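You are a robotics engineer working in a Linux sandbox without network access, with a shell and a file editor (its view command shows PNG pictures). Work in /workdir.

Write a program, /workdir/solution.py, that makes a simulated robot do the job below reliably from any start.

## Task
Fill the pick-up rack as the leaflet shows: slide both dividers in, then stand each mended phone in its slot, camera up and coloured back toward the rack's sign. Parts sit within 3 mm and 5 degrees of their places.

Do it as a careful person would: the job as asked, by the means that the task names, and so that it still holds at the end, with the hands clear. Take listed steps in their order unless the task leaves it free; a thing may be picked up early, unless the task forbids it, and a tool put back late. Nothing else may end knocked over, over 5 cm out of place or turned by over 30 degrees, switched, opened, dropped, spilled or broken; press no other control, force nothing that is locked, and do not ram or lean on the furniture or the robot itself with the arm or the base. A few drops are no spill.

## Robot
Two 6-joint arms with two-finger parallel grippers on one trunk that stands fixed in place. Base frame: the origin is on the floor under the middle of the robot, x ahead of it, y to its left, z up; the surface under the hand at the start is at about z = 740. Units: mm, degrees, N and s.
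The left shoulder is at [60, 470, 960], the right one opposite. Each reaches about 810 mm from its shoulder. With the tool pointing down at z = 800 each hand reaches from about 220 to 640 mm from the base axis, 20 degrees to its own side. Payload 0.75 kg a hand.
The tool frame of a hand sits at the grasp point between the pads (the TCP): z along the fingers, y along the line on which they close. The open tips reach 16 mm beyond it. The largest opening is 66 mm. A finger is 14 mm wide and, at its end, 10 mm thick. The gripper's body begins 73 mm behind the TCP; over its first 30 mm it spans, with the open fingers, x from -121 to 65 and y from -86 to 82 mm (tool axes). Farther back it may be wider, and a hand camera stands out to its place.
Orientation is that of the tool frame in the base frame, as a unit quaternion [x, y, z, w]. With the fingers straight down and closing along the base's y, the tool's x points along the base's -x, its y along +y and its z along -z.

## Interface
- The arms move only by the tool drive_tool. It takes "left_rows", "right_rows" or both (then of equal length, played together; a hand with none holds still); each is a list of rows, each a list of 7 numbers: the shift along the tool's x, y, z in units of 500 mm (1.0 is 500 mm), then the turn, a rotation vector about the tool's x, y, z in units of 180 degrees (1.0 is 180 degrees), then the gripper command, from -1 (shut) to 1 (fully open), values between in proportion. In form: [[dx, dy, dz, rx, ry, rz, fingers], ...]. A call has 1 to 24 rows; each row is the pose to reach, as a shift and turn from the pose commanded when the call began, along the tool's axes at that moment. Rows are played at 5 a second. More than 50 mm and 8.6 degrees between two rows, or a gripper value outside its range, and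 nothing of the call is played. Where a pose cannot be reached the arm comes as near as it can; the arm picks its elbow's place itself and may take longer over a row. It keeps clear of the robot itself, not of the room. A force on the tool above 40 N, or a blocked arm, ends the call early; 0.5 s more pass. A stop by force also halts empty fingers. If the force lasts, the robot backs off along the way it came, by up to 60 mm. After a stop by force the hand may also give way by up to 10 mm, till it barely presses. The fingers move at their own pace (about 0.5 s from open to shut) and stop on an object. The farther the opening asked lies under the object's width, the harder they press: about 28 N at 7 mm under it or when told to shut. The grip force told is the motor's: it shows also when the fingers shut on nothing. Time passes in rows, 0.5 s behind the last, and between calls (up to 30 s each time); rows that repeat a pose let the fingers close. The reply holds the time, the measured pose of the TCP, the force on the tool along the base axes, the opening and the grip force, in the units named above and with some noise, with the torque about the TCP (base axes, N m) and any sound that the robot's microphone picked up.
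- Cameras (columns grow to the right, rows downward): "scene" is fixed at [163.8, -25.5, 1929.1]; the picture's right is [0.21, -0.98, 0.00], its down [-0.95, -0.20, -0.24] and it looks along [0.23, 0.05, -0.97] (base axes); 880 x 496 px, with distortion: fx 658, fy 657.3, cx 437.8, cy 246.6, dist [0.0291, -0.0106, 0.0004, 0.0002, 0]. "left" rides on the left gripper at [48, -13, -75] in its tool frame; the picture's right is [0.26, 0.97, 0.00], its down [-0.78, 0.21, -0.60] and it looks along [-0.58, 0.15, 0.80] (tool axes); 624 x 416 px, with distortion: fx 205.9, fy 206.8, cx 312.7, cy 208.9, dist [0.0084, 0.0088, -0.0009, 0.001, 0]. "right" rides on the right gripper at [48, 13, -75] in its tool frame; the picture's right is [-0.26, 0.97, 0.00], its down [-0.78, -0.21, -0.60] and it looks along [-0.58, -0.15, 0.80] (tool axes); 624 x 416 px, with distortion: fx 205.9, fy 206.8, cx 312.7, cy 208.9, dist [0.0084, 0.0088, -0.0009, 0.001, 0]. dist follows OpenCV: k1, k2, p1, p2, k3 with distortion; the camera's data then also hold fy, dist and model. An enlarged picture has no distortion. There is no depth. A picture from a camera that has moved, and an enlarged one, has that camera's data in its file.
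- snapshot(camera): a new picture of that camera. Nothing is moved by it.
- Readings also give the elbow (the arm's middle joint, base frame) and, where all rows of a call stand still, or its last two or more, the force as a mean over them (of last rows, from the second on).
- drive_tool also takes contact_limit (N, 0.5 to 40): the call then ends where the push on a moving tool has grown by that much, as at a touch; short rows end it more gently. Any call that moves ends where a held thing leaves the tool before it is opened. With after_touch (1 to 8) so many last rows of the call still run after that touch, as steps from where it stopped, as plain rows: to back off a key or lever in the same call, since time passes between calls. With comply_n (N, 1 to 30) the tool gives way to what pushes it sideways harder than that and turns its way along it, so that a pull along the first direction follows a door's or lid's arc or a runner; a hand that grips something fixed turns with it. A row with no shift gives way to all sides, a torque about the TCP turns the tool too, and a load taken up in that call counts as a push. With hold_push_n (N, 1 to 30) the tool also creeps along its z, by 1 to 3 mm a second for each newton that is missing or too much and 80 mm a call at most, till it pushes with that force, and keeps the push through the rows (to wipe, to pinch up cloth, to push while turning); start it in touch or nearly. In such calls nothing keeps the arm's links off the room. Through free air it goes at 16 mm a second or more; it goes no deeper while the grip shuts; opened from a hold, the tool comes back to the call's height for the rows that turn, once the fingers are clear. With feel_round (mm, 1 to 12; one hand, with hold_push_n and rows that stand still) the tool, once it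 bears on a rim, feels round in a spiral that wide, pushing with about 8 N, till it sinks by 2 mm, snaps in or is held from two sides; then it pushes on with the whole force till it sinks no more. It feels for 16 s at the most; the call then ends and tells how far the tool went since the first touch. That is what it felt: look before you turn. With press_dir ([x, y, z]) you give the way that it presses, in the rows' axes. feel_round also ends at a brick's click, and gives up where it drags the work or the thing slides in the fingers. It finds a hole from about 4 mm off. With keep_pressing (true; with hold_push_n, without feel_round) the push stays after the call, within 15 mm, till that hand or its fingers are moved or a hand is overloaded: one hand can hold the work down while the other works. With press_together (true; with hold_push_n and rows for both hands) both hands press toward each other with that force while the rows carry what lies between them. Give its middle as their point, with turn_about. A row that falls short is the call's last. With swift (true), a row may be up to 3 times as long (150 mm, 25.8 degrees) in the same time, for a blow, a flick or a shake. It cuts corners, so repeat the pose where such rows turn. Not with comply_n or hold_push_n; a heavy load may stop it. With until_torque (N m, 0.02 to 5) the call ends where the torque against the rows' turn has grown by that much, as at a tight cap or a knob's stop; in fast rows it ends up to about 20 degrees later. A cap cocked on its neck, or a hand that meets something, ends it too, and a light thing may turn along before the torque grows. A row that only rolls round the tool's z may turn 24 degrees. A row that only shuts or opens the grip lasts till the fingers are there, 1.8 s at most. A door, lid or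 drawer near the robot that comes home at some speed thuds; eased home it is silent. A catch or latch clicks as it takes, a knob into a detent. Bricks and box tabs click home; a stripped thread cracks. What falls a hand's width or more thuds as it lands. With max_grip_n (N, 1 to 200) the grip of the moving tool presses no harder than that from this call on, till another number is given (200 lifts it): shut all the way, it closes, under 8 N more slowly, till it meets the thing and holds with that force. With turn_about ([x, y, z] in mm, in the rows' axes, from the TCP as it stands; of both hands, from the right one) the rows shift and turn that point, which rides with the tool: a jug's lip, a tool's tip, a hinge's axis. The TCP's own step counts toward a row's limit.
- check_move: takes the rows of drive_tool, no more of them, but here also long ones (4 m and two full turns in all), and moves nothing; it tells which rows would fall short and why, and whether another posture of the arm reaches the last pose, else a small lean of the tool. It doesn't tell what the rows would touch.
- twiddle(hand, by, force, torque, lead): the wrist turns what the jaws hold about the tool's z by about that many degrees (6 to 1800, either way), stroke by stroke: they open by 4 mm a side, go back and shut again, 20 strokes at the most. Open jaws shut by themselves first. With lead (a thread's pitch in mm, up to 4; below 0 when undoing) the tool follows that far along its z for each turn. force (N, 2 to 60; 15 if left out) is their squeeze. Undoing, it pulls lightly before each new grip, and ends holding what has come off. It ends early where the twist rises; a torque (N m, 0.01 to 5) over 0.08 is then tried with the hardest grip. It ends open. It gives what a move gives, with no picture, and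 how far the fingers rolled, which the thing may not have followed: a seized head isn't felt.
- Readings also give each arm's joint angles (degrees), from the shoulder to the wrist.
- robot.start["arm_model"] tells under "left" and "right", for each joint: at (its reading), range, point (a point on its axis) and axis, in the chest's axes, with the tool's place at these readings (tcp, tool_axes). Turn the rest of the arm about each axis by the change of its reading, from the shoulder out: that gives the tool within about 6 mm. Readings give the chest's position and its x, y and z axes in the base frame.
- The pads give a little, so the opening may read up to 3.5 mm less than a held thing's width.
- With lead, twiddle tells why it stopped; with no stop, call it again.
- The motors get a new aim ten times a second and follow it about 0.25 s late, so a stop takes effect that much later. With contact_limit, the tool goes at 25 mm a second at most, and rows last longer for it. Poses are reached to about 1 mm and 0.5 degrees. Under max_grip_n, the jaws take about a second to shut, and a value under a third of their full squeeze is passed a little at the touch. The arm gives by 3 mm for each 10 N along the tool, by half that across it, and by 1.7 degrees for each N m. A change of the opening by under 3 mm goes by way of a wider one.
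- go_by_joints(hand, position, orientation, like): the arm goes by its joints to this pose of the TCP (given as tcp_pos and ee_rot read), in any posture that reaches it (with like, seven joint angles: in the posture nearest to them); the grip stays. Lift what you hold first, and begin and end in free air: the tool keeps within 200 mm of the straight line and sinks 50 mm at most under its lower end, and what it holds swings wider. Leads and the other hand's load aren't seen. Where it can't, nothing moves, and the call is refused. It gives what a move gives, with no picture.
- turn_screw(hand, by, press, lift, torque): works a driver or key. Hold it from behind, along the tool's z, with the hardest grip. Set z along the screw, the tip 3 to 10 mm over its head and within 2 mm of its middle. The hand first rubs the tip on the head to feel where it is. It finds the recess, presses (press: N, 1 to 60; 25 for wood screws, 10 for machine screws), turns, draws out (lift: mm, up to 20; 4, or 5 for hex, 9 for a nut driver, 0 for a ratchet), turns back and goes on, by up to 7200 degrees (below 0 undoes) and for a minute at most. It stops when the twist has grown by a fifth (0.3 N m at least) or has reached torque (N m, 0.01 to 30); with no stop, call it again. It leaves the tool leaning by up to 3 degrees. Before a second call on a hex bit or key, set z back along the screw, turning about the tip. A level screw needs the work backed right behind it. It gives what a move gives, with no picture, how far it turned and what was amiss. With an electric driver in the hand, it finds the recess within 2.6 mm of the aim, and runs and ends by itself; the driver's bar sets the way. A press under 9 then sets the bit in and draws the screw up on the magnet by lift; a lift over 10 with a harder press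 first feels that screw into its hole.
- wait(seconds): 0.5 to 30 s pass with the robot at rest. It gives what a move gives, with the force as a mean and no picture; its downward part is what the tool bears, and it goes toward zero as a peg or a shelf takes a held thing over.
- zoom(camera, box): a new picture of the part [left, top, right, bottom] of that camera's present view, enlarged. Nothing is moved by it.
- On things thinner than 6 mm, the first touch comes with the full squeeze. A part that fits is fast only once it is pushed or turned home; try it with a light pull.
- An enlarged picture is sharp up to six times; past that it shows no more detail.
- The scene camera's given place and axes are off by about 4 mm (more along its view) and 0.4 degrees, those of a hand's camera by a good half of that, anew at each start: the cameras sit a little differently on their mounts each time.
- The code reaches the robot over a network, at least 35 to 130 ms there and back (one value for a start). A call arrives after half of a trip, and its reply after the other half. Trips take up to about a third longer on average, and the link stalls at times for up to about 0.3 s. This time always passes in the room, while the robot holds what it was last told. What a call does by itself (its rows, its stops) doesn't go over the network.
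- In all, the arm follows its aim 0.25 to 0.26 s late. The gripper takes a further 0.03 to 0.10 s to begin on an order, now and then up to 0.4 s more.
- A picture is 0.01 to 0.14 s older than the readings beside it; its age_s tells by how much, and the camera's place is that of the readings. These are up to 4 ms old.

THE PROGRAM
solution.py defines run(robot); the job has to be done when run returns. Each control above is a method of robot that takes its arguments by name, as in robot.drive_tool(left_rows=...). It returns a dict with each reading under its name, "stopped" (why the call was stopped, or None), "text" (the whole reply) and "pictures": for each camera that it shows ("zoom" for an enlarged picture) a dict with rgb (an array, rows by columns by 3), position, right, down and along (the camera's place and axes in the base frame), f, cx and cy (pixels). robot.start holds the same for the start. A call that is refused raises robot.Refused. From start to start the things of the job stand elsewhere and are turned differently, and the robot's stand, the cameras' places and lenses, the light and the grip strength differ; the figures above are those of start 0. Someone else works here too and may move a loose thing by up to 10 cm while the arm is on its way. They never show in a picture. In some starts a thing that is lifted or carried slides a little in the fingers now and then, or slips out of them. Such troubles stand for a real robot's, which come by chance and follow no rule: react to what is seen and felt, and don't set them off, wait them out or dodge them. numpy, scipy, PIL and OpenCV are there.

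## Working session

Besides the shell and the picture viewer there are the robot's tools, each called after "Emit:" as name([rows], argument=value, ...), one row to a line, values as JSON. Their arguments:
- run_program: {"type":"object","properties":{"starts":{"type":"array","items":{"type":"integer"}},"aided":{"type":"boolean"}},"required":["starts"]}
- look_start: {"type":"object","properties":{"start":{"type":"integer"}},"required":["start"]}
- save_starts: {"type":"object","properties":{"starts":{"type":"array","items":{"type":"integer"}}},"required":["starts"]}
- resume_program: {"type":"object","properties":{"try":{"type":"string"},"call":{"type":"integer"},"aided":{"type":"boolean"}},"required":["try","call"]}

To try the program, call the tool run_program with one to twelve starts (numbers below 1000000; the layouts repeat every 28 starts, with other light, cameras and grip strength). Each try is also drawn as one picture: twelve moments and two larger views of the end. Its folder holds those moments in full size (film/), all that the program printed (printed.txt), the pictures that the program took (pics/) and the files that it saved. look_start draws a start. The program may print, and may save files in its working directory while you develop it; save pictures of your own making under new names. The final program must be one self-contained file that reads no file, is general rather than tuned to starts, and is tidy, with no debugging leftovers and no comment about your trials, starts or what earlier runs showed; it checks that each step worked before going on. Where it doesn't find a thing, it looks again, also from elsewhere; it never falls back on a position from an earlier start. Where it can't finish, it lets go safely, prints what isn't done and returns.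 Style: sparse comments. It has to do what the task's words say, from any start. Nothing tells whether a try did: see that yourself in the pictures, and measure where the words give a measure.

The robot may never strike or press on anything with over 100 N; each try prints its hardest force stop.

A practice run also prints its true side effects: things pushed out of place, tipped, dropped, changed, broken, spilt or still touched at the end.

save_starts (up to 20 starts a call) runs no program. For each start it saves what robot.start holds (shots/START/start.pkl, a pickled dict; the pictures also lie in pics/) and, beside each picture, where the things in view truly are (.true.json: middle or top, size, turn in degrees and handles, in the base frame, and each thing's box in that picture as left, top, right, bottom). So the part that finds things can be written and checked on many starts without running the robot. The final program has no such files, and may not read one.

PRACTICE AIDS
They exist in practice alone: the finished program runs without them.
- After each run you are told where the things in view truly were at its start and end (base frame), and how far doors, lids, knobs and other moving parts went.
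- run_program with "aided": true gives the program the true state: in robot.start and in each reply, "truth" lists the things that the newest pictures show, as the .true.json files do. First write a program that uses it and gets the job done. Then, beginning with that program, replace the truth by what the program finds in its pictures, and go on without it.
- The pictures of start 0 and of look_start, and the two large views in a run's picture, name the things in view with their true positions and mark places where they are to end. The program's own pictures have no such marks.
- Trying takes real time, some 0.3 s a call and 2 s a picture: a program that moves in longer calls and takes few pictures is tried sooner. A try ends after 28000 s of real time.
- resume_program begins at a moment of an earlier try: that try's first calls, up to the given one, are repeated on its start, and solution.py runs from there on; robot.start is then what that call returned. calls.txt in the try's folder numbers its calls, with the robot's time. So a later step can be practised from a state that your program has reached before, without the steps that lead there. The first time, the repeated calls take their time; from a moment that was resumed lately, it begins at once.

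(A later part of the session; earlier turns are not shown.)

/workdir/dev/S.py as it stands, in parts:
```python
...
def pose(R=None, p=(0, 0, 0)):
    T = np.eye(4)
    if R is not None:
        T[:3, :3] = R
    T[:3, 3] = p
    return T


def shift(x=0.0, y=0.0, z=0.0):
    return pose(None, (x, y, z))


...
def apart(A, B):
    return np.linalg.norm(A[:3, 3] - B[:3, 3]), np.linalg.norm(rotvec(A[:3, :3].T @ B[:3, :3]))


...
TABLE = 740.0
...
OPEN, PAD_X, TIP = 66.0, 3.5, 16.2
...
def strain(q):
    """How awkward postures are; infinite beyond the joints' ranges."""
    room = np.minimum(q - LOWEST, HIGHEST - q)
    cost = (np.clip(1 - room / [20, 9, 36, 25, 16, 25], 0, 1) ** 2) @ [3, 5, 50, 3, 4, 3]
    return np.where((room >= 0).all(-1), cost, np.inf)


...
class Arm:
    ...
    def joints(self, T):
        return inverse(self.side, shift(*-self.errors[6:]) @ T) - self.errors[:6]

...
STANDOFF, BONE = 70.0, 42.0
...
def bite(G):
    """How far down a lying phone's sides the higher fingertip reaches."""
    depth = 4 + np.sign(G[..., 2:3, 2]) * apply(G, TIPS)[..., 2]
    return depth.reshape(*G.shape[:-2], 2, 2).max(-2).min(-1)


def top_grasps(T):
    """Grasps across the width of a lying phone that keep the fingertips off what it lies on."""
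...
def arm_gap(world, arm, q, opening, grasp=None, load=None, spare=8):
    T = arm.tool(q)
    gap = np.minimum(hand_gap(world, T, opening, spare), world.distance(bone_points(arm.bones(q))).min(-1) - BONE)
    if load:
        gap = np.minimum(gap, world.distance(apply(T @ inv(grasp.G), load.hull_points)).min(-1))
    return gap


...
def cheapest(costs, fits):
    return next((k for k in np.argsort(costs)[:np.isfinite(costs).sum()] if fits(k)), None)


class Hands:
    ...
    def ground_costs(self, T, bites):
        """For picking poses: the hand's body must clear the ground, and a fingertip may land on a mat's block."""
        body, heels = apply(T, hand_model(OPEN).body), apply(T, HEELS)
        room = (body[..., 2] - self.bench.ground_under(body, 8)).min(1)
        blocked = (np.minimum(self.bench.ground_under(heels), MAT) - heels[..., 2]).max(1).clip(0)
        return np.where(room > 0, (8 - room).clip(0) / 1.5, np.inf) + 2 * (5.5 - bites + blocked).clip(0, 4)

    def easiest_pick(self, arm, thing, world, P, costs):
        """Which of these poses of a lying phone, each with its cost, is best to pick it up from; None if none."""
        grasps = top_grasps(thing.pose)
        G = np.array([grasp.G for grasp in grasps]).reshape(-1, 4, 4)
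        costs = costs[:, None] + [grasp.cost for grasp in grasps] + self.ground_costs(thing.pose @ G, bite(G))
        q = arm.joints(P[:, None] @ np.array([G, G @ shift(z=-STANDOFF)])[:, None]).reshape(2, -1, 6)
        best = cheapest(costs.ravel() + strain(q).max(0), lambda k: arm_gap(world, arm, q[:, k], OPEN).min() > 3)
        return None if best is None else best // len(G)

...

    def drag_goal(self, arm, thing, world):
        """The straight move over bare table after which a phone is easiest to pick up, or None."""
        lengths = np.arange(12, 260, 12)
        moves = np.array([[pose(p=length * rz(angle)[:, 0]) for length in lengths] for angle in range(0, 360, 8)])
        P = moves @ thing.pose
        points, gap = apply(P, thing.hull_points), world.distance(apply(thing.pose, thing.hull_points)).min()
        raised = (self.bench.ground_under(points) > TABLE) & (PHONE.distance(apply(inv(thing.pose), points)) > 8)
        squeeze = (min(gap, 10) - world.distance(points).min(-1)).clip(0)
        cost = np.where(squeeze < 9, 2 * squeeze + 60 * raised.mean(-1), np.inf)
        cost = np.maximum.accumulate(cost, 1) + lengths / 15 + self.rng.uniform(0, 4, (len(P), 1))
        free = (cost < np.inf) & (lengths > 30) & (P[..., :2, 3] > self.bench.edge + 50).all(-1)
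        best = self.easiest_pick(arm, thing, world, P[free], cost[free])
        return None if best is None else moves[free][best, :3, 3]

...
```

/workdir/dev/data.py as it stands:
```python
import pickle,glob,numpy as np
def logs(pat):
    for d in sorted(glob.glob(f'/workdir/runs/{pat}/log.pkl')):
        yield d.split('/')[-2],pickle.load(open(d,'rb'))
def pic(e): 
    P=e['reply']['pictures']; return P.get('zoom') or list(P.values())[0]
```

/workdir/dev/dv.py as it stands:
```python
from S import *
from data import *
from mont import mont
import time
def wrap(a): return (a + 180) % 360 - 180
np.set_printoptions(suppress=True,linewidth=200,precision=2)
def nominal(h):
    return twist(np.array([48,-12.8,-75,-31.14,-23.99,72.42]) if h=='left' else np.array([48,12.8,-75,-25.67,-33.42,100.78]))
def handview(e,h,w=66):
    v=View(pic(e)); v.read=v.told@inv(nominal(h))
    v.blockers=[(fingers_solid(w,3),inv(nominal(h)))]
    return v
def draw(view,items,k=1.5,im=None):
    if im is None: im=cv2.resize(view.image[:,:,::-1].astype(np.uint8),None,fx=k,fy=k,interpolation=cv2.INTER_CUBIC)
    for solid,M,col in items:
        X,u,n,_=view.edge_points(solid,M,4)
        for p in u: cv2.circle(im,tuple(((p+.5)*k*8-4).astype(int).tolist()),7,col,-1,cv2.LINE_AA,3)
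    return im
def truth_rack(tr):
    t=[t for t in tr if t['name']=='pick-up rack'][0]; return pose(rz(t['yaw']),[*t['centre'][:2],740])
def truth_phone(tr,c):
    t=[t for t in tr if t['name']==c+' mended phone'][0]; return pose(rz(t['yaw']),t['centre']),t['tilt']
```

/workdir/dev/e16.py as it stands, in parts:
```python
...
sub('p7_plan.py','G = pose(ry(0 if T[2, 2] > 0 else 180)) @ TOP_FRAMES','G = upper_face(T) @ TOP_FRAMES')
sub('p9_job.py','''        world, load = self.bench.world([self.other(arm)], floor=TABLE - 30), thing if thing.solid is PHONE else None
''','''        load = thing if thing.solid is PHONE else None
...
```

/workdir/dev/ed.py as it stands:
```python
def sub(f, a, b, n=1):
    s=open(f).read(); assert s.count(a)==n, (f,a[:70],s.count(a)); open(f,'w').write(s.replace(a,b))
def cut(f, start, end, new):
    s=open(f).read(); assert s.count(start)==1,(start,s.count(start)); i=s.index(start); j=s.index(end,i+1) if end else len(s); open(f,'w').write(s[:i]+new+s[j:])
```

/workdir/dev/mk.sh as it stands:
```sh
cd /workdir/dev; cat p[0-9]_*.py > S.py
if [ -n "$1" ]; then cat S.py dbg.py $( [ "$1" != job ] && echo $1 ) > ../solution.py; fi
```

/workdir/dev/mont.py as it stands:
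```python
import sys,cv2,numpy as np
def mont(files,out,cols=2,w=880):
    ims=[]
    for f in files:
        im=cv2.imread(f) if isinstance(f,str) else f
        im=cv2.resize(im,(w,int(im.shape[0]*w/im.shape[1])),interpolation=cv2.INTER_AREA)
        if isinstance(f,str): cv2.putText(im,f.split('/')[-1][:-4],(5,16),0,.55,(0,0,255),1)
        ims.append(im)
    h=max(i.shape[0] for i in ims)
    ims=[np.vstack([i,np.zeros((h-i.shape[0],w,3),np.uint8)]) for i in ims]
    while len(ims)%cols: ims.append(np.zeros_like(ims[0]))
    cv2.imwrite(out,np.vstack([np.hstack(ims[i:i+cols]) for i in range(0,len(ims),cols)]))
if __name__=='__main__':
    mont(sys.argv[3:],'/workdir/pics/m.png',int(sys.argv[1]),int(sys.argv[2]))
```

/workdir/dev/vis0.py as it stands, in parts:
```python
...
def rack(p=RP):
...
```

```bash
cd /workdir/dev; python3 - <<'E'
from ed import *
cut('p9_job.py','    def easiest_pick(','    def drag_goal(','''    def easiest_pick(self, arm, thing, world, P, costs, least):
        """Which of these poses of a lying phone, each with its cost, is best to pick it up from; None if none."""
        grasps = top_grasps(thing.pose)
        G = np.array([grasp.G for grasp in grasps]).reshape(-1, 4, 4)
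        costs = costs[:, None] + [grasp.cost for grasp in grasps] + self.ground_costs(thing.pose @ G, bite(G))
        q = arm.joints(P[:, None] @ np.array([G, G @ shift(z=-STANDOFF)])[:, None]).reshape(2, -1, 6)
        best = cheapest(costs.ravel() + strain(q).max(0), lambda k: arm_gap(world, arm, q[:, k], OPEN).min() > least)
        return None if best is None else best // len(G)

    def hemmed_in(self, thing, filled):
        """Whether a phone lies near the rack, as it is or filled, and neither hand can get at it there."""
        if thing.pose is None or not self.bench.loose(thing) or apart(thing.pose, self.rack.pose)[0] > 320:
            return False
        loose = [t for t in self.bench.phones + self.bench.dividers if self.bench.loose(t)]
        world = self.bench.world(but=loose, floor=TABLE - 30, filled=filled)
        return all(self.easiest_pick(arm, thing, world, thing.pose[None], np.zeros(1), -2) is None for arm in self.arms)

''')
sub('p9_job.py','world, P[free], cost[free])','world, P[free], cost[free], 3)')
E
sh mk.sh; awk 'length>120' S.py; export OMP_NUM_THREADS=1; timeout 570 python3 synth.py 20 23 16 0 9 13 $(for i in $(seq 100 2 150); do echo s$i; done) > /tmp/a.txt 2>&1 & timeout 570 python3 synth.py 24 18 21 $(for i in $(seq 101 2 155); do echo s$i; done) > /tmp/b.txt 2>&1; wait; cat /tmp/a.txt /tmp/b.txt | cut -c1-420
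```

```text
20/None rack(450,-246,-170 r449 rel160)  slide[-15. -26.   0.] fetch:purple drag109 drag71 cpu 20
23/None rack(632,-257,108 r610 rel87)  slide[-41. -16. -25.] cpu 7
16/None rack(398,-357,-59 r356 rel-78)  fetch:purple drag95 cpu 15
0/None rack(576,-218,83 r574 rel56)  slide[-44.   2. -13.] cpu 9
9/None rack(391,-397,-41 r338 rel-53)   cpu 10
13/None rack(439,-276,0 r425 rel-27)  fetch:purple put(424,-380) cpu 19
22/100 rack(508,-208,46 r519 rel16) green(644,-272,9 r616 rel-9) slide[-38.  22.  12.] fetch:green drag59 cpu 13
24/102 rack(531,-323,-72 r493 rel-90) purple(645,-294,23 r610 rel6) slide[-42. -14.  25.] fetch:green drag98 fetch:purple drag47 cpu 27
0/104 rack(459,-243,-5 r459 rel-35) red(620,-110,151 r666 rel118) slide[-26. -14. -19.] cpu 15
2/106 rack(378,-418,173 r322 rel164) purple(609,-413,73 r552 rel67)  cpu 12
4/108 rack(416,-282,-32 r402 rel-60) orange(641,-289,-142 r609 rel-160)  cpu 13
6/110 rack(493,-388,154 r441 rel144) purple(640,-298,-42 r604 rel-58)  cpu 14
8/112 rack(558,-230,-138 r552 rel-163) red(639,-324,129 r597 rel115) slide[-43.   2.   6.] cpu 12
10/114 rack(514,-300,73 r485 rel52) purple(633,-340,4 r587 rel-7)  cpu 12
12/116 rack(492,-316,162 r459 rel142) green(616,-222,69 r609 rel45)  cpu 13
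14/118 rack(580,-296,155 r548 rel136) yellow(606,-135,-56 r640 rel-87) slide[-29.  -9.  13.] cpu 11
16/120 rack(507,-381,55 r456 rel44) orange(615,-434,142 r556 rel139) slide[-33. -29. -12.] fetch:orange put(348,-280) fetch:purple drag35 cpu 23
18/122 rack(545,-219,-104 r546 rel-131) white(369,-128,-4 r460 rel-51)  cpu 9
20/124 rack(560,-231,-115 r554 rel-141) purple(679,-262,-32 r653 rel-51) slide[-44.   3.  13.] cpu 14
22/126 rack(409,-279,172 r398 rel143) green(555,-125,-138 r603 rel-173) slide[-13.  -7.  -6.] fetch:green drag47 cpu 12
24/128 rack(484,-327,57 r448 rel38) purple(645,-345,56 r598 rel44) slide[-29. -10. -13.] fetch:green drag104 cpu 18
0/130 rack(396,-237,-16 r409 rel-51) black(471,-111,164 r545 rel123)  cpu 11
2/132 rack(478,-365,87 r430 rel73) purple(601,-408,171 r545 rel165)  cpu 19
4/134 rack(499,-346,168 r456 rel152) orange(328,-281,-16 r328 rel-52)  cpu 14
6/136 rack(563,-417,-46 r506 rel-52) purple(364,-429,7 r307 rel0)  cpu 12
8/138 rack(545,-264,26 r527 rel3) red(307,-263,-178 r322 rel141) slide[-14.  -6.  12.] cpu 18
10/140 rack(517,-291,60 r491 rel39) purple(610,-374,136 r558 rel126) fetch:purple put(502,-24) cpu 22
12/142 rack(405,-309,-171 r381 rel163) green(616,-312,97 r578 rel81)  cpu 13
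14/144 rack(556,-265,158 r536 rel136) pink(617,-132,-83 r651 rel-114) fetch:pink put(381,-317) cpu 17
16/146 rack(586,-413,-153 r529 rel-159) black(515,-280,30 r493 rel7) slide[-24. -18. -13.] fetch:purple drag71 cpu 15
18/148 rack(486,-186,49 r512 rel15) blue(590,-229,136 r582 rel112) slide[-44.  -3.  12.] fetch:purple put(507,14) cpu 15
20/150 rack(561,-207,-67 r566 rel-94) purple(419,-13,96 r580 rel44)  cpu 10
24/None rack(480,-302,-92 r452 rel-113)  slide[15. -2. 25.] fetch:green drag179 cpu 23
18/None rack(542,-222,150 r542 rel122)  slide[-39. -20. -13.] cpu 8
21/None rack(524,-339,7 r482 rel-8)   cpu 12
23/101 rack(515,-227,159 r515 rel131) orange(676,-317,154 r635 rel140)  cpu 13
25/103 rack(484,-331,-22 r446 rel-40) purple(608,-231,97 r597 rel73)  cpu 12
1/105 rack(463,-304,2 r436 rel-19) red(546,-139,40 r588 rel6)  cpu 13
3/107 rack(478,-215,53 r490 rel22) purple(600,-235,139 r589 rel115) fetch:purple put(479,5) cpu 15
5/109 rack(565,-295,15 r534 rel-3) blue(514,-169,87 r544 rel54) slide[-14.  -4. -12.] fetch:blue put(356,-382) cpu 14
7/111 rack(416,-269,-124 r409 rel-154) green(624,-227,-36 r614 rel-60)  cpu 12
9/113 rack(487,-350,39 r443 rel24) purple(625,-408,116 r568 rel109)  cpu 16
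11/115 rack(453,-377,-15 r403 rel-28) yellow(673,-419,-81 r615 rel-86)  cpu 15
13/117 rack(429,-348,-28 r389 rel-46) blue(627,-286,19 r596 rel1) slide[-30.   5. -13.] fetch:blue drag47 cpu 14
15/119 rack(533,-268,164 r515 rel141) orange(331,-299,-22 r320 rel-55)  cpu 11
17/121 rack(444,-177,47 r483 rel10) purple(592,-268,-88 r569 rel-109)  cpu 12
19/123 rack(442,-352,152 r400 rel135) yellow(620,-286,-96 r589 rel-114)  cpu 12
21/125 rack(507,-295,-137 r480 rel-158) red(633,-379,66 r581 rel57)  cpu 11
23/127 rack(482,-296,-157 r457 rel-179) orange(651,-165,57 r664 rel30) slide[-27. -34. -25.] fetch:orange drag71 cpu 13
25/129 rack(517,-304,-163 r486 rel176) purple(322,-293,170 r316 rel136)  cpu 11
1/131 rack(502,-243,141 r497 rel114) pink(320,-263,54 r332 rel16)  cpu 14
3/133 rack(504,-252,27 r495 rel1) purple(443,-129,160 r512 rel119)  cpu 10
5/135 rack(443,-273,17 r430 rel-9) orange(638,-233,10 r625 rel-11) slide[-44.   2.  -6.] fetch:orange drag95 cpu 11
7/137 rack(439,-280,128 r424 rel102) blue(587,-214,-8 r585 rel-34)  cpu 10
9/139 rack(437,-368,97 r390 rel82) purple(646,-444,55 r586 rel53)  cpu 13
11/141 rack(488,-383,174 r436 rel163) pink(684,-318,-3 r642 rel-17) slide[-43.  -9. -25.] fetch:pink drag71 cpu 16
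13/143 rack(528,-322,164 r490 rel147) orange(323,-260,110 r336 rel71)  cpu 12
15/145 rack(436,-323,147 r403 rel126) orange(629,-358,-29 r580 rel-40)  cpu 13
17/147 rack(549,-204,176 r557 rel147) purple(312,-277,-135 r317 rel-172) slide[-26. -14.   0.] cpu 12
19/149 rack(567,-448,-14 r507 rel-17) yellow(340,-406,27 r287 rel14)  cpu 13
21/151 rack(453,-298,-2 r428 rel-26) red(639,-224,-169 r628 rel167) slide[-26. -35. -25.] fetch:red drag71 cpu 17
23/153 rack(619,-285,-151 r589 rel-169) orange(483,-182,-34 r511 rel-68) slide[-42.   8.  19.] cpu 13
25/155 rack(468,-326,-63 r433 rel-82) purple(644,-342,-80 r598 rel-93)  cpu 21
```

```bash
cd /workdir/dev; sh mk.sh job; mkdir -p /tmp/snap; cp S.py fake.py synth.py dv.py data.py mont.py /tmp/snap/; cd /tmp/snap; (OMP_NUM_THREADS=1 nohup python3 synth.py full $(for i in $(seq 200 290); do echo s$i; done) > /tmp/full1.txt 2>&1 &)
```

```text
(no output)
```

Emit:
run_program(starts=[20,23,24,97,44], aided=true)

```text
start 20: the program ran to its end; ended at 949 s after 678 calls; force stops 0; side effects: none; picture: runs/032_start20/film.png
truly, at the start (base frame, mm): pick-up rack middle [450.0, -246.0, 788.0], turned -170.0 degrees; rack divider middle [372.0, -91.0, 796.0], turned -93.0 degrees; rack divider middle [370.0, -131.0, 796.0], turned -93.0 degrees; white mended phone middle [421.0, 252.0, 755.0], turned -87.0 degrees; blue mended phone middle [582.0, 265.0, 755.0], turned 87.0 degrees; orange mended phone middle [423.0, 72.0, 755.0], turned -88.0 degrees; green mended phone middle [545.0, 63.0, 755.0], turned 10.0 degrees; pink mended phone middle [365.0, 357.0, 754.0], turned -77.0 degrees; black mended phone middle [618.0, 398.0, 751.0], turned 109.0 degrees; red mended phone middle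 [422.0, 162.0, 755.0], turned 92.0 degrees; yellow mended phone middle [582.0, 175.0, 755.0], turned -92.0 degrees; purple mended phone middle [667.0, -160.0, 744.0], turned -135.0 degrees; divider stand middle [371.0, -113.0, 752.0], turned -93.0 degrees; short phone mat middle [422.0, 207.0, 745.0], turned -89.0 degrees; long phone mat middle [582.0, 175.0, 745.0], turned -90.0 degrees
truly, at the end (base frame, mm): pick-up rack middle [434.0, -272.0, 788.0], turned 173.0 degrees; rack divider middle [476.0, -277.0, 800.0], turned 173.0 degrees; rack divider middle [393.0, -267.0, 800.0], turned 173.0 degrees; white mended phone middle [513.0, -323.0, 846.0], turned 173.0 degrees; blue mended phone middle [430.0, -313.0, 846.0], turned 173.0 degrees; orange mended phone middle [347.0, -300.0, 846.0], turned 173.0 degrees; green mended phone middle [518.0, -285.0, 828.0], turned 173.0 degrees; pink mended phone middle [433.0, -274.0, 828.0], turned 173.0 degrees; black mended phone middle [350.0, -260.0, 828.0], turned 173.0 degrees; red mended phone middle [522.0, -245.0, 810.0], turned 173.0 degrees; yellow mended phone middle [440.0, -232.0, 810.0], turned 172.0 degrees; purple mended phone middle [356.0, -222.0, 810.0], turned 172.0 degrees; mailer right front ear middle [367.0, 755.0, 741.0], turned to -0.0 degrees (shut 90.0, open 0.0); mailer right wall top middle [455.0, 708.0, 741.0], turned to 0.0 degrees (shut 90.0, open 0.0); mailer right inner wall middle [455.0, 673.0, 741.0], turned to 0.0 degrees (shut 90.0, open 0.0); mailer right outer wall middle [455.0, 744.0, 741.0], turned to -0.0 degrees (shut 90.0, open 0.0)
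truly, parts that move: mailer right front ear turns from 90 (shut) to 0 (open) degrees: -0 at the start, -0 to -0 on the way, -0 at the end; mailer right wall top turns from 90 (shut) to 0 (open) degrees: 0 at the start, 0 to 0 on the way, 0 at the end; mailer right inner wall turns from 90 (shut) to 0 (open) degrees: 0 at the start, 0 to 0 on the way, 0 at the end; mailer right outer wall turns from 90 (shut) to 0 (open) degrees: -0 at the start, -0 to -0 on the way, -0 at the end
The rack is filled.
calls 678 real 1122 sim 949.2

start 23: the program ran to its end; ended at 1447 s after 1010 calls; force stops 8, the hardest at 40 N; side effects: none; picture: runs/032_start23/film.png
truly, at the start (base frame, mm): pick-up rack middle [632.0, -257.0, 788.0], turned 108.0 degrees; rack divider middle [381.0, -20.0, 796.0], turned -86.0 degrees; rack divider middle [384.0, -60.0, 796.0], turned -86.0 degrees; white mended phone middle [363.0, 224.0, 755.0], turned -87.0 degrees; blue mended phone middle [604.0, 230.0, 755.0], turned 80.0 degrees; orange mended phone middle [410.0, -185.0, 744.0], turned -157.0 degrees; green mended phone middle [582.0, 52.0, 755.0], turned -99.0 degrees; pink mended phone middle [365.0, 349.0, 752.0], turned -78.0 degrees; black mended phone middle [616.0, 320.0, 755.0], turned 80.0 degrees; red mended phone middle [406.0, 137.0, 755.0], turned 89.0 degrees; yellow mended phone middle [593.0, 141.0, 755.0], turned -99.0 degrees; purple mended phone middle [571.0, -37.0, 755.0], turned -95.0 degrees; short phone mat middle [408.0, 182.0, 745.0], turned -92.0 degrees; divider stand middle [383.0, -41.0, 752.0], turned -86.0 degrees; long phone mat middle [593.0, 141.0, 745.0], turned -97.0 degrees; charger middle [378.0, 434.0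, 750.0], turned -94.0 degrees
truly, at the end (base frame, mm): pick-up rack middle [594.0, -266.0, 788.0], turned 93.0 degrees; rack divider middle [592.0, -225.0, 800.0], turned 93.0 degrees; rack divider middle [596.0, -308.0, 800.0], turned 93.0 degrees; white mended phone middle [558.0, -350.0, 846.0], turned 94.0 degrees; blue mended phone middle [553.0, -268.0, 846.0], turned 93.0 degrees; orange mended phone middle [550.0, -185.0, 846.0], turned 92.0 degrees; green mended phone middle [597.0, -351.0, 828.0], turned 95.0 degrees; pink mended phone middle [593.0, -267.0, 828.0], turned 92.0 degrees; black mended phone middle [589.0, -183.0, 828.0], turned 93.0 degrees; red mended phone middle [636.0, -348.0, 810.0], turned 92.0 degrees; yellow mended phone middle [634.0, -265.0, 810.0], turned 93.0 degrees; purple mended phone middle [631.0, -182.0, 810.0], turned 92.0 degrees; mailer right front ear middle [367.0, 705.0, 741.0], turned to -0.0 degrees (shut 90.0, open 0.0); mailer front wall middle [366.0, 825.0, 741.0], turned to 0.0 degrees (shut 90.0, open 0.0); mailer right outer wall middle [455.0, 694.0, 741.0], turned to -0.0 degrees (shut 90.0, open 0.0); mailer right wall top middle [455.0, 658.0, 741.0], turned to 0.0 degrees (shut 90.0, open 0.0)
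truly, parts that move: mailer right front ear turns from 90 (shut) to 0 (open) degrees: -0 at the start, -0 to -0 on the way, -0 at the end; mailer front wall turns from 90 (shut) to 0 (open) degrees: 0 at the start, 0 to 0 on the way, 0 at the end; mailer right outer wall turns from 90 (shut) to 0 (open) degrees: -0 at the start, -0 to -0 on the way, -0 at the end; mailer right wall top turns from 90 (shut) to 0 (open) degrees: 0 at the start, 0 to 0 on the way, 0 at the end
Trying again: no way to take the right divider to its place.
Trying again: no way to take the right divider to its place.
Trying again: no way to take the right divider to its place.
Trying again: no way to take the right divider to its place.
Trying again: no way to take the right divider to its place.
Leaving it for now: no way to take the right divider to its place.
Trying again: the purple phone has left the right hand.
Trying again: the right arm was stopped on its way.
The rack is filled.
calls 1010 real 1699 sim 1446.7

start 24: the program ran to its end; ended at 1156 s after 772 calls; force stops 0; side effects: none; picture: runs/032_start24/film.png
truly, at the start (base frame, mm): pick-up rack middle [480.0, -302.0, 788.0], turned -92.0 degrees; rack divider middle [324.0, -91.0, 796.0], turned -101.0 degrees; rack divider middle [316.0, -130.0, 796.0], turned -101.0 degrees; white mended phone middle [341.0, 165.0, 755.0], turned -90.0 degrees; blue mended phone middle [540.0, 165.0, 755.0], turned 86.0 degrees; orange mended phone middle [336.0, -15.0, 755.0], turned -91.0 degrees; green mended phone middle [627.0, -126.0, 750.0], turned 25.0 degrees; pink mended phone middle [343.0, 255.0, 755.0], turned -90.0 degrees; black mended phone middle [542.0, 255.0, 755.0], turned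 86.0 degrees; red mended phone middle [339.0, 75.0, 755.0], turned 89.0 degrees; yellow mended phone middle [594.0, 86.0, 754.0], turned 92.0 degrees; purple mended phone middle [351.0, -311.0, 744.0], turned 165.0 degrees; short phone mat middle [340.0, 120.0, 745.0], turned -92.0 degrees; divider stand middle [320.0, -112.0, 752.0], turned -101.0 degrees; long phone mat middle [539.0, 75.0, 745.0], turned -91.0 degrees; charger middle [328.0, 384.0, 750.0], turned -94.0 degrees
truly, at the end (base frame, mm): pick-up rack middle [493.0, -304.0, 788.0], turned -69.0 degrees; rack divider middle [477.0, -264.0, 800.0], turned -69.0 degrees; rack divider middle [508.0, -342.0, 800.0], turned -69.0 degrees; white mended phone middle [500.0, -211.0, 846.0], turned -69.0 degrees; blue mended phone middle [531.0, -289.0, 846.0], turned -69.0 degrees; orange mended phone middle [561.0, -367.0, 846.0], turned -70.0 degrees; green mended phone middle [465.0, -226.0, 828.0], turned -69.0 degrees; pink mended phone middle [494.0, -303.0, 828.0], turned -69.0 degrees; black mended phone middle [522.0, -382.0, 828.0], turned -69.0 degrees; red mended phone middle [427.0, -238.0, 810.0], turned -69.0 degrees; yellow mended phone middle [455.0, -318.0, 810.0], turned -69.0 degrees; purple mended phone middle [485.0, -395.0, 810.0], turned -69.0 degrees; mailer right front ear middle [317.0, 655.0, 741.0], turned to -0.0 degrees (shut 90.0, open 0.0); mailer front wall middle [316.0, 775.0, 741.0], turned to 0.0 degrees (shut 90.0, open 0.0); mailer right outer wall middle [405.0, 644.0, 741.0], turned to -0.0 degrees (shut 90.0, open 0.0); mailer middle [405.0, 775.0, 741.0], turned -90.0 degrees
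truly, parts that move: mailer right front ear turns from 90 (shut) to 0 (open) degrees: -0 at the start, -0 to -0 on the way, -0 at the end; mailer front wall turns from 90 (shut) to 0 (open) degrees: 0 at the start, 0 to 0 on the way, 0 at the end; mailer right outer wall turns from 90 (shut) to 0 (open) degrees: -0 at the start, -0 to -0 on the way, -0 at the end; mailer right inner wall turns from 90 (shut) to 0 (open) degrees: 0 at the start, 0 to 0 on the way, 0 at the end
Trying again: the right divider has left the right hand.
Trying again: the right arm was stopped on its way.
Trying again: the white phone has left the left hand.
Trying again: the pink phone is not where it was.
Trying again: the pink phone is not where it was.
The rack is filled.
calls 772 real 1342 sim 1155.5

start 97: the program ran to its end; ended at 1015 s after 765 calls; force stops 0; side effects: none; picture: runs/032_start97/film.png
truly, at the start (base frame, mm): pick-up rack middle [439.0, -276.0, 788.0], turned 0.0 degrees; rack divider middle [336.0, -131.0, 796.0], turned -105.0 degrees; rack divider middle [326.0, -170.0, 796.0], turned -105.0 degrees; white mended phone middle [359.0, 152.0, 755.0], turned -83.0 degrees; blue mended phone middle [526.0, 117.0, 755.0], turned 90.0 degrees; orange mended phone middle [375.0, -27.0, 755.0], turned -84.0 degrees; green mended phone middle [536.0, -63.0, 755.0], turned -89.0 degrees; pink mended phone middle [397.0, 279.0, 753.0], turned -55.0 degrees; black mended phone middle [570.0, 242.0, 753.0], turned -62.0 degrees; red mended phone middle [367.0, 63.0, 755.0], turned 96.0 degrees; yellow mended phone middle [531.0, 27.0, 755.0], turned -89.0 degrees; purple mended phone middle [627.0, -153.0, 751.0], turned -99.0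 degrees; short phone mat middle [363.0, 108.0, 745.0], turned -85.0 degrees; divider stand middle [330.0, -152.0, 752.0], turned -105.0 degrees; long phone mat middle [531.0, 27.0, 745.0], turned -87.0 degrees; charger middle [328.0, 384.0, 750.0], turned -94.0 degrees
truly, at the end (base frame, mm): pick-up rack middle [439.0, -276.0, 788.0], turned 0.0 degrees; rack divider middle [397.0, -276.0, 800.0], turned 0.0 degrees; rack divider middle [481.0, -276.0, 800.0], turned 0.0 degrees; white mended phone middle [355.0, -236.0, 846.0], turned 0.0 degrees; blue mended phone middle [439.0, -234.0, 846.0], turned 1.0 degrees; orange mended phone middle [523.0, -235.0, 846.0], turned 0.0 degrees; green mended phone middle [354.0, -276.0, 828.0], turned 0.0 degrees; pink mended phone middle [438.0, -276.0, 828.0], turned 0.0 degrees; black mended phone middle [524.0, -274.0, 828.0], turned 0.0 degrees; red mended phone middle [354.0, -316.0, 810.0], turned 0.0 degrees; yellow mended phone middle [437.0, -316.0, 810.0], turned 0.0 degrees; purple mended phone middle [521.0, -315.0, 810.0], turned 0.0 degrees; mailer right front ear middle [317.0, 655.0, 741.0], turned to -0.0 degrees (shut 90.0, open 0.0); mailer front wall middle [316.0, 775.0, 741.0], turned to 0.0 degrees (shut 90.0, open 0.0); mailer right outer wall middle [405.0, 644.0, 741.0], turned to -0.0 degrees (shut 90.0, open 0.0); mailer middle [405.0, 775.0, 741.0], turned -90.0 degrees
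truly, parts that move: mailer right front ear turns from 90 (shut) to 0 (open) degrees: -0 at the start, -0 to -0 on the way, -0 at the end; mailer front wall turns from 90 (shut) to 0 (open) degrees: 0 at the start, 0 to 0 on the way, 0 at the end; mailer right outer wall turns from 90 (shut) to 0 (open) degrees: -0 at the start, -0 to -0 on the way, -0 at the end; mailer right inner wall turns from 90 (shut) to 0 (open) degrees: 0 at the start, 0 to 0 on the way, 0 at the end; mailer right wall top turns from 90 (shut) to 0 (open) degrees: 0 at the start, 0 to 0 on the way, 0 at the end
The rack is filled.
calls 765 real 1195 sim 1015.0

start 44: the program ran to its end; ended at 1068 s after 747 calls; force stops 0; side effects: none; picture: runs/032_start44/film.png
truly, at the start (base frame, mm): pick-up rack middle [398.0, -357.0, 788.0], turned -60.0 degrees; rack divider middle [337.0, -126.0, 796.0], turned -106.0 degrees; rack divider middle [326.0, -165.0, 796.0], turned -106.0 degrees; white mended phone middle [396.0, 146.0, 755.0], turned -86.0 degrees; blue mended phone middle [586.0, 123.0, 755.0], turned 85.0 degrees; orange mended phone middle [403.0, -34.0, 755.0], turned -87.0 degrees; green mended phone middle [579.0, -57.0, 755.0], turned -94.0 degrees; pink mended phone middle [392.0, 236.0, 755.0], turned -86.0 degrees; black mended phone middle [609.0, 219.0, 755.0], turned 85.0 degrees; red mended phone middle [399.0, 56.0, 755.0], turned 93.0 degrees; yellow mended phone middle [582.0, 33.0, 755.0], turned -94.0 degrees; purple mended phone middle [641.0, -176.0, 751.0], turned -2.0 degrees; short phone mat middle [397.0, 101.0, 745.0], turned -88.0 degrees; divider stand middle [331.0, -147.0, 752.0], turned -106.0 degrees; long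 phone mat middle [582.0, 33.0, 745.0], turned -92.0 degrees; charger middle [328.0, 335.0, 750.0], turned -94.0 degrees
truly, at the end (base frame, mm): pick-up rack middle [399.0, -356.0, 788.0], turned -60.0 degrees; rack divider middle [379.0, -320.0, 800.0], turned -60.0 degrees; rack divider middle [420.0, -392.0, 800.0], turned -60.0 degrees; white mended phone middle [391.0, -264.0, 846.0], turned -60.0 degrees; blue mended phone middle [433.0, -335.0, 846.0], turned -60.0 degrees; orange mended phone middle [475.0, -408.0, 846.0], turned -60.0 degrees; green mended phone middle [357.0, -283.0, 828.0], turned -60.0 degrees; pink mended phone middle [399.0, -356.0, 828.0], turned -60.0 degrees; black mended phone middle [440.0, -428.0, 828.0], turned -60.0 degrees; red mended phone middle [322.0, -304.0, 810.0], turned -60.0 degrees; yellow mended phone middle [364.0, -375.0, 810.0], turned -59.0 degrees; purple mended phone middle [406.0, -447.0, 810.0], turned -60.0 degrees; mailer middle [405.0, 725.0, 741.0], turned -90.0 degrees; mailer right outer wall middle [405.0, 594.0, 741.0], turned to -0.0 degrees (shut 90.0, open 0.0); mailer right wall top middle [405.0, 558.0, 741.0], turned to 0.0 degrees (shut 90.0, open 0.0); mailer back wall middle [494.0, 725.0, 741.0], turned to -0.0 degrees (shut 90.0, open 0.0)
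truly, parts that move: mailer right outer wall turns from 90 (shut) to 0 (open) degrees: -0 at the start, -0 to -0 on the way, -0 at the end; mailer right wall top turns from 90 (shut) to 0 (open) degrees: 0 at the start, 0 to 0 on the way, 0 at the end; mailer back wall turns from 90 (shut) to 0 (open) degrees: -0 at the start, -0 to -0 on the way, -0 at the end; mailer front wall turns from 90 (shut) to 0 (open) degrees: 0 at the start, 0 to 0 on the way, 0 at the end; mailer right front ear turns from 90 (shut) to 0 (open) degrees: -0 at the start, -0 to -0 on the way, -0 at the end; mailer left front ear turns from 90 (shut) to 0 (open) degrees: -0 at the start, -0 to -0 on the way, -0 at the end; mailer right inner wall turns from 90 (shut) to 0 (open) degrees: 0 at the start, 0 to 0 on the way, 0 at the end; mailer right back ear turns from 90 (shut) to 0 (open) degrees: 0 at the start, 0 to 0 on the way, 0 at the end
Trying again: the fingers do not get round the purple phone.
The rack is filled.
calls 747 real 1230 sim 1067.9
```

```bash
cd /workdir/runs; ls 032_start23 | grep -v '^f[0-9]'; grep -l "truly" -r 032_start23 --include=*.txt --include=*.json | head; cat /tmp/full1.txt | wc -l; grep -E 'FAIL|CRASH|\{' /tmp/full1.txt | cut -c1-330; cd ../dev; cat t86.py | head -30
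```

```text
calls.txt
dbg.txt
film
film.png
log.pkl
pics
printed.txt
solution.py
57
11/219 rack(608,-429,-10 r549 rel-14) black(676,-325,88 r633 rel75) slide[-44.  -4.  -0.] fetch:black {no way to lay the black phone down} put(506,40) cpu 43
17/225 rack(538,-244,-36 r529 rel-61) blue(636,-139,127 r664 rel98) slide[-44.   4. -12.] fetch:blue {no way to lay the blue phone down} put(338,-265) cpu 31
14/248 rack(503,-272,129 r485 rel105) blue(606,-195,-164 r611 rel169) slide[-44.   5. -13.] fetch:blue drag47 {no way to lay the blue phone down} put(517,21) cpu 48
import re,sys,glob,json,numpy as np
np.set_printoptions(suppress=True,precision=1,linewidth=200)
for d in sorted(glob.glob(f'/workdir/runs/{sys.argv[1]}_start*')):
    E=[];cam=None;last={};n=0;bad=0
    for l in open(d+'/dbg.txt'):
        w=l.split()
        if len(w)>3 and w[0][0]=='f' and w[0][1:].isdigit(): cam=w[2]
        if l.startswith(' > straighten'):
            n+=1; bad+= w[5] in last and np.linalg.norm(last[w[5]][1][:2])<1.9
        if w and w[0]=='CHECK' and w[2]=='phone' and 'TRUE' in l:
            a,b=[np.array(x.split(),float) for x in re.findall(r'\[([^\]]*)\]',l)]
            last[w[1]]=(a,b); E.append((cam=='scene',*(a-b)[:2]))
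    E=np.array(E); S=E[E[:,0]==1,1:]; H=E[E[:,0]==0,1:]
    print(d.split('/')[-1],'scene n',len(S),'med',np.median(S,0),'p90',np.percentile(abs(S),90,axis=0),'| hand n',len(H),np.round(np.mean(H,0),1) if len(H) else '',np.round(np.std(H,0),1) if len(H) else '','| straighten',n,'needless',bad,'| worst end %.1f'%max(np.linalg.norm(b[:2]) for a,b in last.values()))
```

```bash
cd /workdir/runs; for s in 20 24 97 44; do echo == $s; grep -n -E '^ > (fetch|drag|draw|put_back|search|recover|straighten)|^[A-Z]|STOPPED' 032_start$s/dbg.txt | cut -c1-110; done; echo == 23;  grep -n -E '^ > (fetch|drag|draw|put_back|search|straighten)|^[A-Z]|STOPPED|MOVED.*rack' 032_start23/dbg.txt | cut -c1-140
```

```text
== 20
77: > draw_rack_near 76 t 100.1
90: > recover 86 t 123.7
108: > fetch 100 t 126.8 purple phone
110: > drag 101 t 126.8 purple phone
119: > search 109 t 151.6 purple phone
210: > draw_rack_near 174 t 237.8
364: > straighten 268 t 362.9 blue phone
476: > draw_rack_near 334 t 467.7
750: > straighten 476 t 672.7 black phone
808: > draw_rack_near 495 t 699.4
1177:The rack is filled.
== 24
63: > draw_rack_near 66 t 81.8
76: > recover 76 t 107.5
92: > fetch 91 t 113.5 green phone
94: > drag 92 t 113.5 green phone
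102: > search 99 t 146.8 green phone
164:Trying again: the right divider has left the right hand.
165: > recover 144 t 205.1
166:  STOPPED 145 stopped in row 1 (right hand): the held thing left the tool; the commanded pose is now the m
167:Trying again: the right arm was stopped on its way.
168: > recover 146 t 206.8
226: > draw_rack_near 190 t 252.2
242:  STOPPED 204 stopped in row 8 (left hand): the held thing left the tool; the commanded pose is now the me
243:Trying again: the white phone has left the left hand.
244: > recover 205 t 277.4
481: > draw_rack_near 361 t 504.2
718:Trying again: the pink phone is not where it was.
719: > recover 505 t 726.4
733:Trying again: the pink phone is not where it was.
734: > recover 516 t 745.6
827: > draw_rack_near 563 t 814.4
1235:The rack is filled.
== 97
63: > draw_rack_near 69 t 83.2
155: > draw_rack_near 137 t 184.6
314: > straighten 249 t 330.3 blue phone
428: > draw_rack_near 316 t 427.2
539: > straighten 390 t 512.6 black phone
591: > straighten 413 t 539.6 black phone
850: > draw_rack_near 553 t 735.5
975: > straighten 622 t 831.5 purple phone
1283:The rack is filled.
== 44
69: > draw_rack_near 69 t 80.9
168: > draw_rack_near 139 t 179.6
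391: > draw_rack_near 284 t 386.0
580: > straighten 385 t 539.9 pink phone
774: > straighten 490 t 681.6 green phone
835: > draw_rack_near 508 t 708.1
839: > drag 511 t 714.2 purple phone
846: > search 518 t 729.5 purple phone
893:Trying again: the fingers do not get round the purple phone.
894: > recover 559 t 792.0
1013: > straighten 620 t 881.6 purple phone
1316:The rack is filled.
== 23
65: > draw_rack_near 67 t 78.9
74:  MOVED c75 pick-up rack [632.0, -257.0, 788.0] 108.0 -> [613.0, -263.0, 788.0] 97.0 tilt 0
75:  MOVED c76 pick-up rack [613.0, -263.0, 788.0] 97.0 -> [592.0, -269.0, 788.0] 84.0 tilt 0
101:Trying again: no way to take the right divider to its place.
124:Trying again: no way to take the right divider to its place.
147:Trying again: no way to take the right divider to its place.
168:Trying again: no way to take the right divider to its place.
191:Trying again: no way to take the right divider to its place.
214:Leaving it for now: no way to take the right divider to its place.
265: > draw_rack_near 213 t 257.5
274:  MOVED c221 pick-up rack [592.0, -269.0, 788.0] 84.0 -> [596.0, -274.0, 789.0] 104.0 tilt 0
275:  MOVED c222 pick-up rack [596.0, -274.0, 789.0] 104.0 -> [592.0, -276.0, 789.0] 125.0 tilt 0
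341: > draw_rack_near 273 t 339.9
350:  MOVED c281 pick-up rack [592.0, -276.0, 789.0] 125.0 -> [596.0, -270.0, 788.0] 110.0 tilt 0
351:  MOVED c282 pick-up rack [596.0, -270.0, 788.0] 110.0 -> [594.0, -266.0, 788.0] 93.0 tilt 0
525: > straighten 400 t 521.7 blue phone
644: > draw_rack_near 467 t 624.9
682:  STOPPED 499 stopped in row 2 (right hand): the force on the tool passed its limit at 40 N (the readings are from after the stop); the 
732: > straighten 520 t 699.9 black phone
884: > straighten 600 t 811.2 pink phone
1030: > straighten 664 t 916.7 green phone
1090: > draw_rack_near 681 t 942.1
1105:  STOPPED 694 stopped in row 11 (right hand): the held thing left the tool; the commanded pose is now the measured one
1106:Trying again: the purple phone has left the right hand.
1167:  STOPPED 749 stopped in row 3 (right hand): the force on the tool passed its limit at 40 N (the readings are from after the stop); the
1168:  STOPPED 751 stopped in row 3 (right hand): the force on the tool passed its limit at 40 N (the readings are from after the stop); the
1169:  STOPPED 753 stopped in row 3 (right hand): the force on the tool passed its limit at 40 N (the readings are from after the stop); the
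1170:  STOPPED 755 stopped in row 2 (right hand): the force on the tool passed its limit at 40 N (the readings are from after the stop); the
1171:  STOPPED 757 stopped in row 3 (right hand): the force on the tool passed its limit at 40 N (the readings are from after the stop); the
1172:Trying again: the right arm was stopped on its way.
1174:  STOPPED 759 stopped in row 8 (right hand): the force on the tool passed its limit at 40 N (the readings are from after the stop); the
1220:  STOPPED 801 stopped in row 2 (right hand): the force on the tool passed its limit at 40 N (the readings are from after the stop); the
1579: > draw_rack_near 972 t 1374.9
1580: > straighten 972 t 1374.9 black phone
1656: > straighten 989 t 1409.1 pink phone
1735:The rack is filled.
```

```bash
cd /workdir/dev; ls; wc -l p*_*.py; ls ../runs | tail -30; cat /tmp/full1.txt | tail -20
```

```text
S.py
S_old.py
a.txt
an2.py
an2b.py
an3.py
b.txt
ba0.py
ba1.py
c67.pkl
cal1.py
cal2.py
cal4.pkl
cal5.pkl
cols.pkl
data.py
dbg.py
dv.py
e1.py
e10.py
e11.py
e12.py
e13.py
e14.py
e15.py
e16.py
e2.py
e3.py
e4.py
e5.py
e6.py
e7.py
e8.py
e9.py
ed.py
fake.py
held.pkl
lag76.pkl
lagdata.py
lib0.py
mk.sh
mont.py
old
overview_colours.pkl
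p1_geom.py
p2_things.py
p3_arm.py
p4_vision.py
p5_scene.py
p6_control.py
p7_plan.py
p8_bench.py
p9_job.py
ph5.pkl
r54.pkl
r59.pkl
r67_a.pkl
r67_b.pkl
r67_base.pkl
r95.pkl
r98.pkl
r99.pkl
rackcases.pkl
replay.py
reviews.pkl
reviews_sil.pkl
rp.pkl
rp.py
slant.pkl
synth.py
t1.py
t10.py
t100.py
t101.py
t102.py
t103.py
t104.py
t11.py
t110.py
t111.py
t112.py
t113.py
t114.py
t115.py
t116.py
t117.py
t118.py
t119.py
t12.py
t120.py
t13.py
t14.py
t15.py
t16.py
t17.py
t18.py
t19.py
t2.py
t20.py
t21.py
t22.py
t23.py
t24.py
t25.py
t26.py
t27.py
t28.py
t29.py
t3.py
t30.py
t31.py
t32.py
t33.py
t34.py
t35.py
t36.py
t37.py
t4.py
t40.pkl
t40.py
t41.pkl
t41.py
t42.py
t5.py
t50.py
t51.py
t52.py
t53.py
t54.py
t55.py
t56.py
t57.py
t58.py
t59.py
t6.py
t60.py
t61.py
t62.py
t63.py
t64.py
t65.py
t66.py
t67.py
t68.py
t69.py
t7.py
t70.py
t71.py
t72.py
t73.py
t74.py
t75.py
t76.py
t77.py
t78.py
t79.py
t8.py
t80.py
t81.py
t82.py
t83.py
t84.py
t85.py
t86.py
t9.py
t90.py
t91.py
t92.py
t93.py
t94.py
t95.py
t96.py
t97.py
t98.py
t99.py
top.py
v.sh
vis0.py
x1.py
x2.py
x3.py
x4.py
x5.py
x6.py
x7.py
x8.py
   153 p1_geom.py
    58 p2_things.py
    76 p3_arm.py
   341 p4_vision.py
    95 p5_scene.py
   288 p6_control.py
   204 p7_plan.py
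   321 p8_bench.py
   881 p9_job.py
  2417 total
027_start57
027_start59
027_start60
027_start62
027_start63
027_start64
027_start65
027_start67
027_start68
027_start69
027_start86
028_start14
028_start15
028_start16
028_start17
028_start18
028_start19
028_start20
028_start21
028_start22
028_start23
028_start24
028_start25
030_start20
031_start9
032_start20
032_start23
032_start24
032_start44
032_start97
3/237 rack(393,-256,-8 r395 rel-40) purple(477,-93,-82 r562 rel-124)  cpu 23
4/238 rack(478,-383,-23 r427 rel-35) orange(326,-225,-83 r361 rel-125)  cpu 29
5/239 rack(435,-300,-174 r411 rel161) black(639,-314,-22 r599 rel-37)  cpu 21
6/240 rack(533,-422,151 r475 rel145) purple(619,-325,-96 r577 rel-110)  cpu 26
7/241 rack(428,-267,-26 r420 rel-55) black(562,-172,69 r584 rel38)  cpu 29
8/242 rack(564,-284,-148 r537 rel-169) red(568,-132,-79 r610 rel-112) slide[ -9. -12.   6.] cpu 24
9/243 rack(578,-374,-10 r526 rel-21) purple(361,-366,-75 r318 rel-94)  cpu 29
10/244 rack(479,-343,-146 r438 rel-163) purple(646,-361,140 r596 rel129) slide[-32.  30.  25.] cpu 24
11/245 rack(641,-378,-7 r588 rel-16) green(391,-348,-179 r353 rel160) slide[-30.  -5. -19.] cpu 36
12/246 rack(396,-320,140 r368 rel116) green(627,-328,152 r584 rel138)  cpu 24
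13/247 rack(480,-342,27 r439 rel10) red(396,-242,109 r405 rel75) slide[ 43. -10.   6.] cpu 36
14/248 rack(503,-272,129 r485 rel105) blue(606,-195,-164 r611 rel169) slide[-44.   5. -13.] fetch:blue drag47 {no way to lay the blue phone down} put(517,21) cpu 48
15/249 rack(562,-255,-165 r546 rel171) orange(620,-364,-86 r570 rel-97) slide[-44.   6.   6.] cpu 28
16/250 rack(445,-424,-150 r388 rel-157) purple(611,-282,-55 r582 rel-73)  cpu 44
17/251 rack(572,-262,18 r552 rel-3) white(575,-106,-126 r630 rel-161) slide[-30.   5. -19.] cpu 43
18/252 rack(481,-177,22 r512 rel-12) white(590,-274,121 r565 rel101)  cpu 34
19/253 rack(385,-367,72 r340 rel55) yellow(617,-298,95 r583 rel78)  cpu 45
20/254 rack(558,-226,-115 r554 rel-141) purple(691,-267,-38 r663 rel-56) slide[-44.   3.  12.] cpu 39
21/255 rack(478,-288,111 r456 rel87) red(598,-238,44 r586 rel21)  cpu 36
22/256 rack(414,-244,-12 r420 rel-44) green(615,-129,25 r651 rel-5) slide[-26. -16. -19.] fetch:green drag95 cpu 42
```

```bash
cd /workdir/dev; python3 t86.py 032; ps aux | grep python | head
```

```text
032_start20 scene n 13 med [-0.1 -0.8] p90 [0.9 1.7] | hand n 51 [ 0. -0.] [0.6 0.7] | straighten 2 needless 0 | worst end 2.9
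032_start23 scene n 25 med [-0.1  0.8] p90 [0.7 1.2] | hand n 77 [0.2 0.6] [0.7 0.6] | straighten 6 needless 1 | worst end 2.2
032_start24 scene n 16 med [1.1 0.5] p90 [1.5 0.9] | hand n 44 [ 0.1 -0.3] [0.7 1.1] | straighten 0 needless 0 | worst end 2.5
032_start44 scene n 19 med [-0.3  0.8] p90 [0.8 1.2] | hand n 59 [-0.1  0.6] [0.5 0.6] | straighten 3 needless 1 | worst end 1.3
032_start97 scene n 13 med [-0.2  0.1] p90 [1.  0.5] | hand n 62 [-0.3 -0.5] [0.3 0.5] | straighten 4 needless 1 | worst end 2.3
agent     4345  0.0  0.0   4320  2696 ?        S    19:58   0:00 grep python
```

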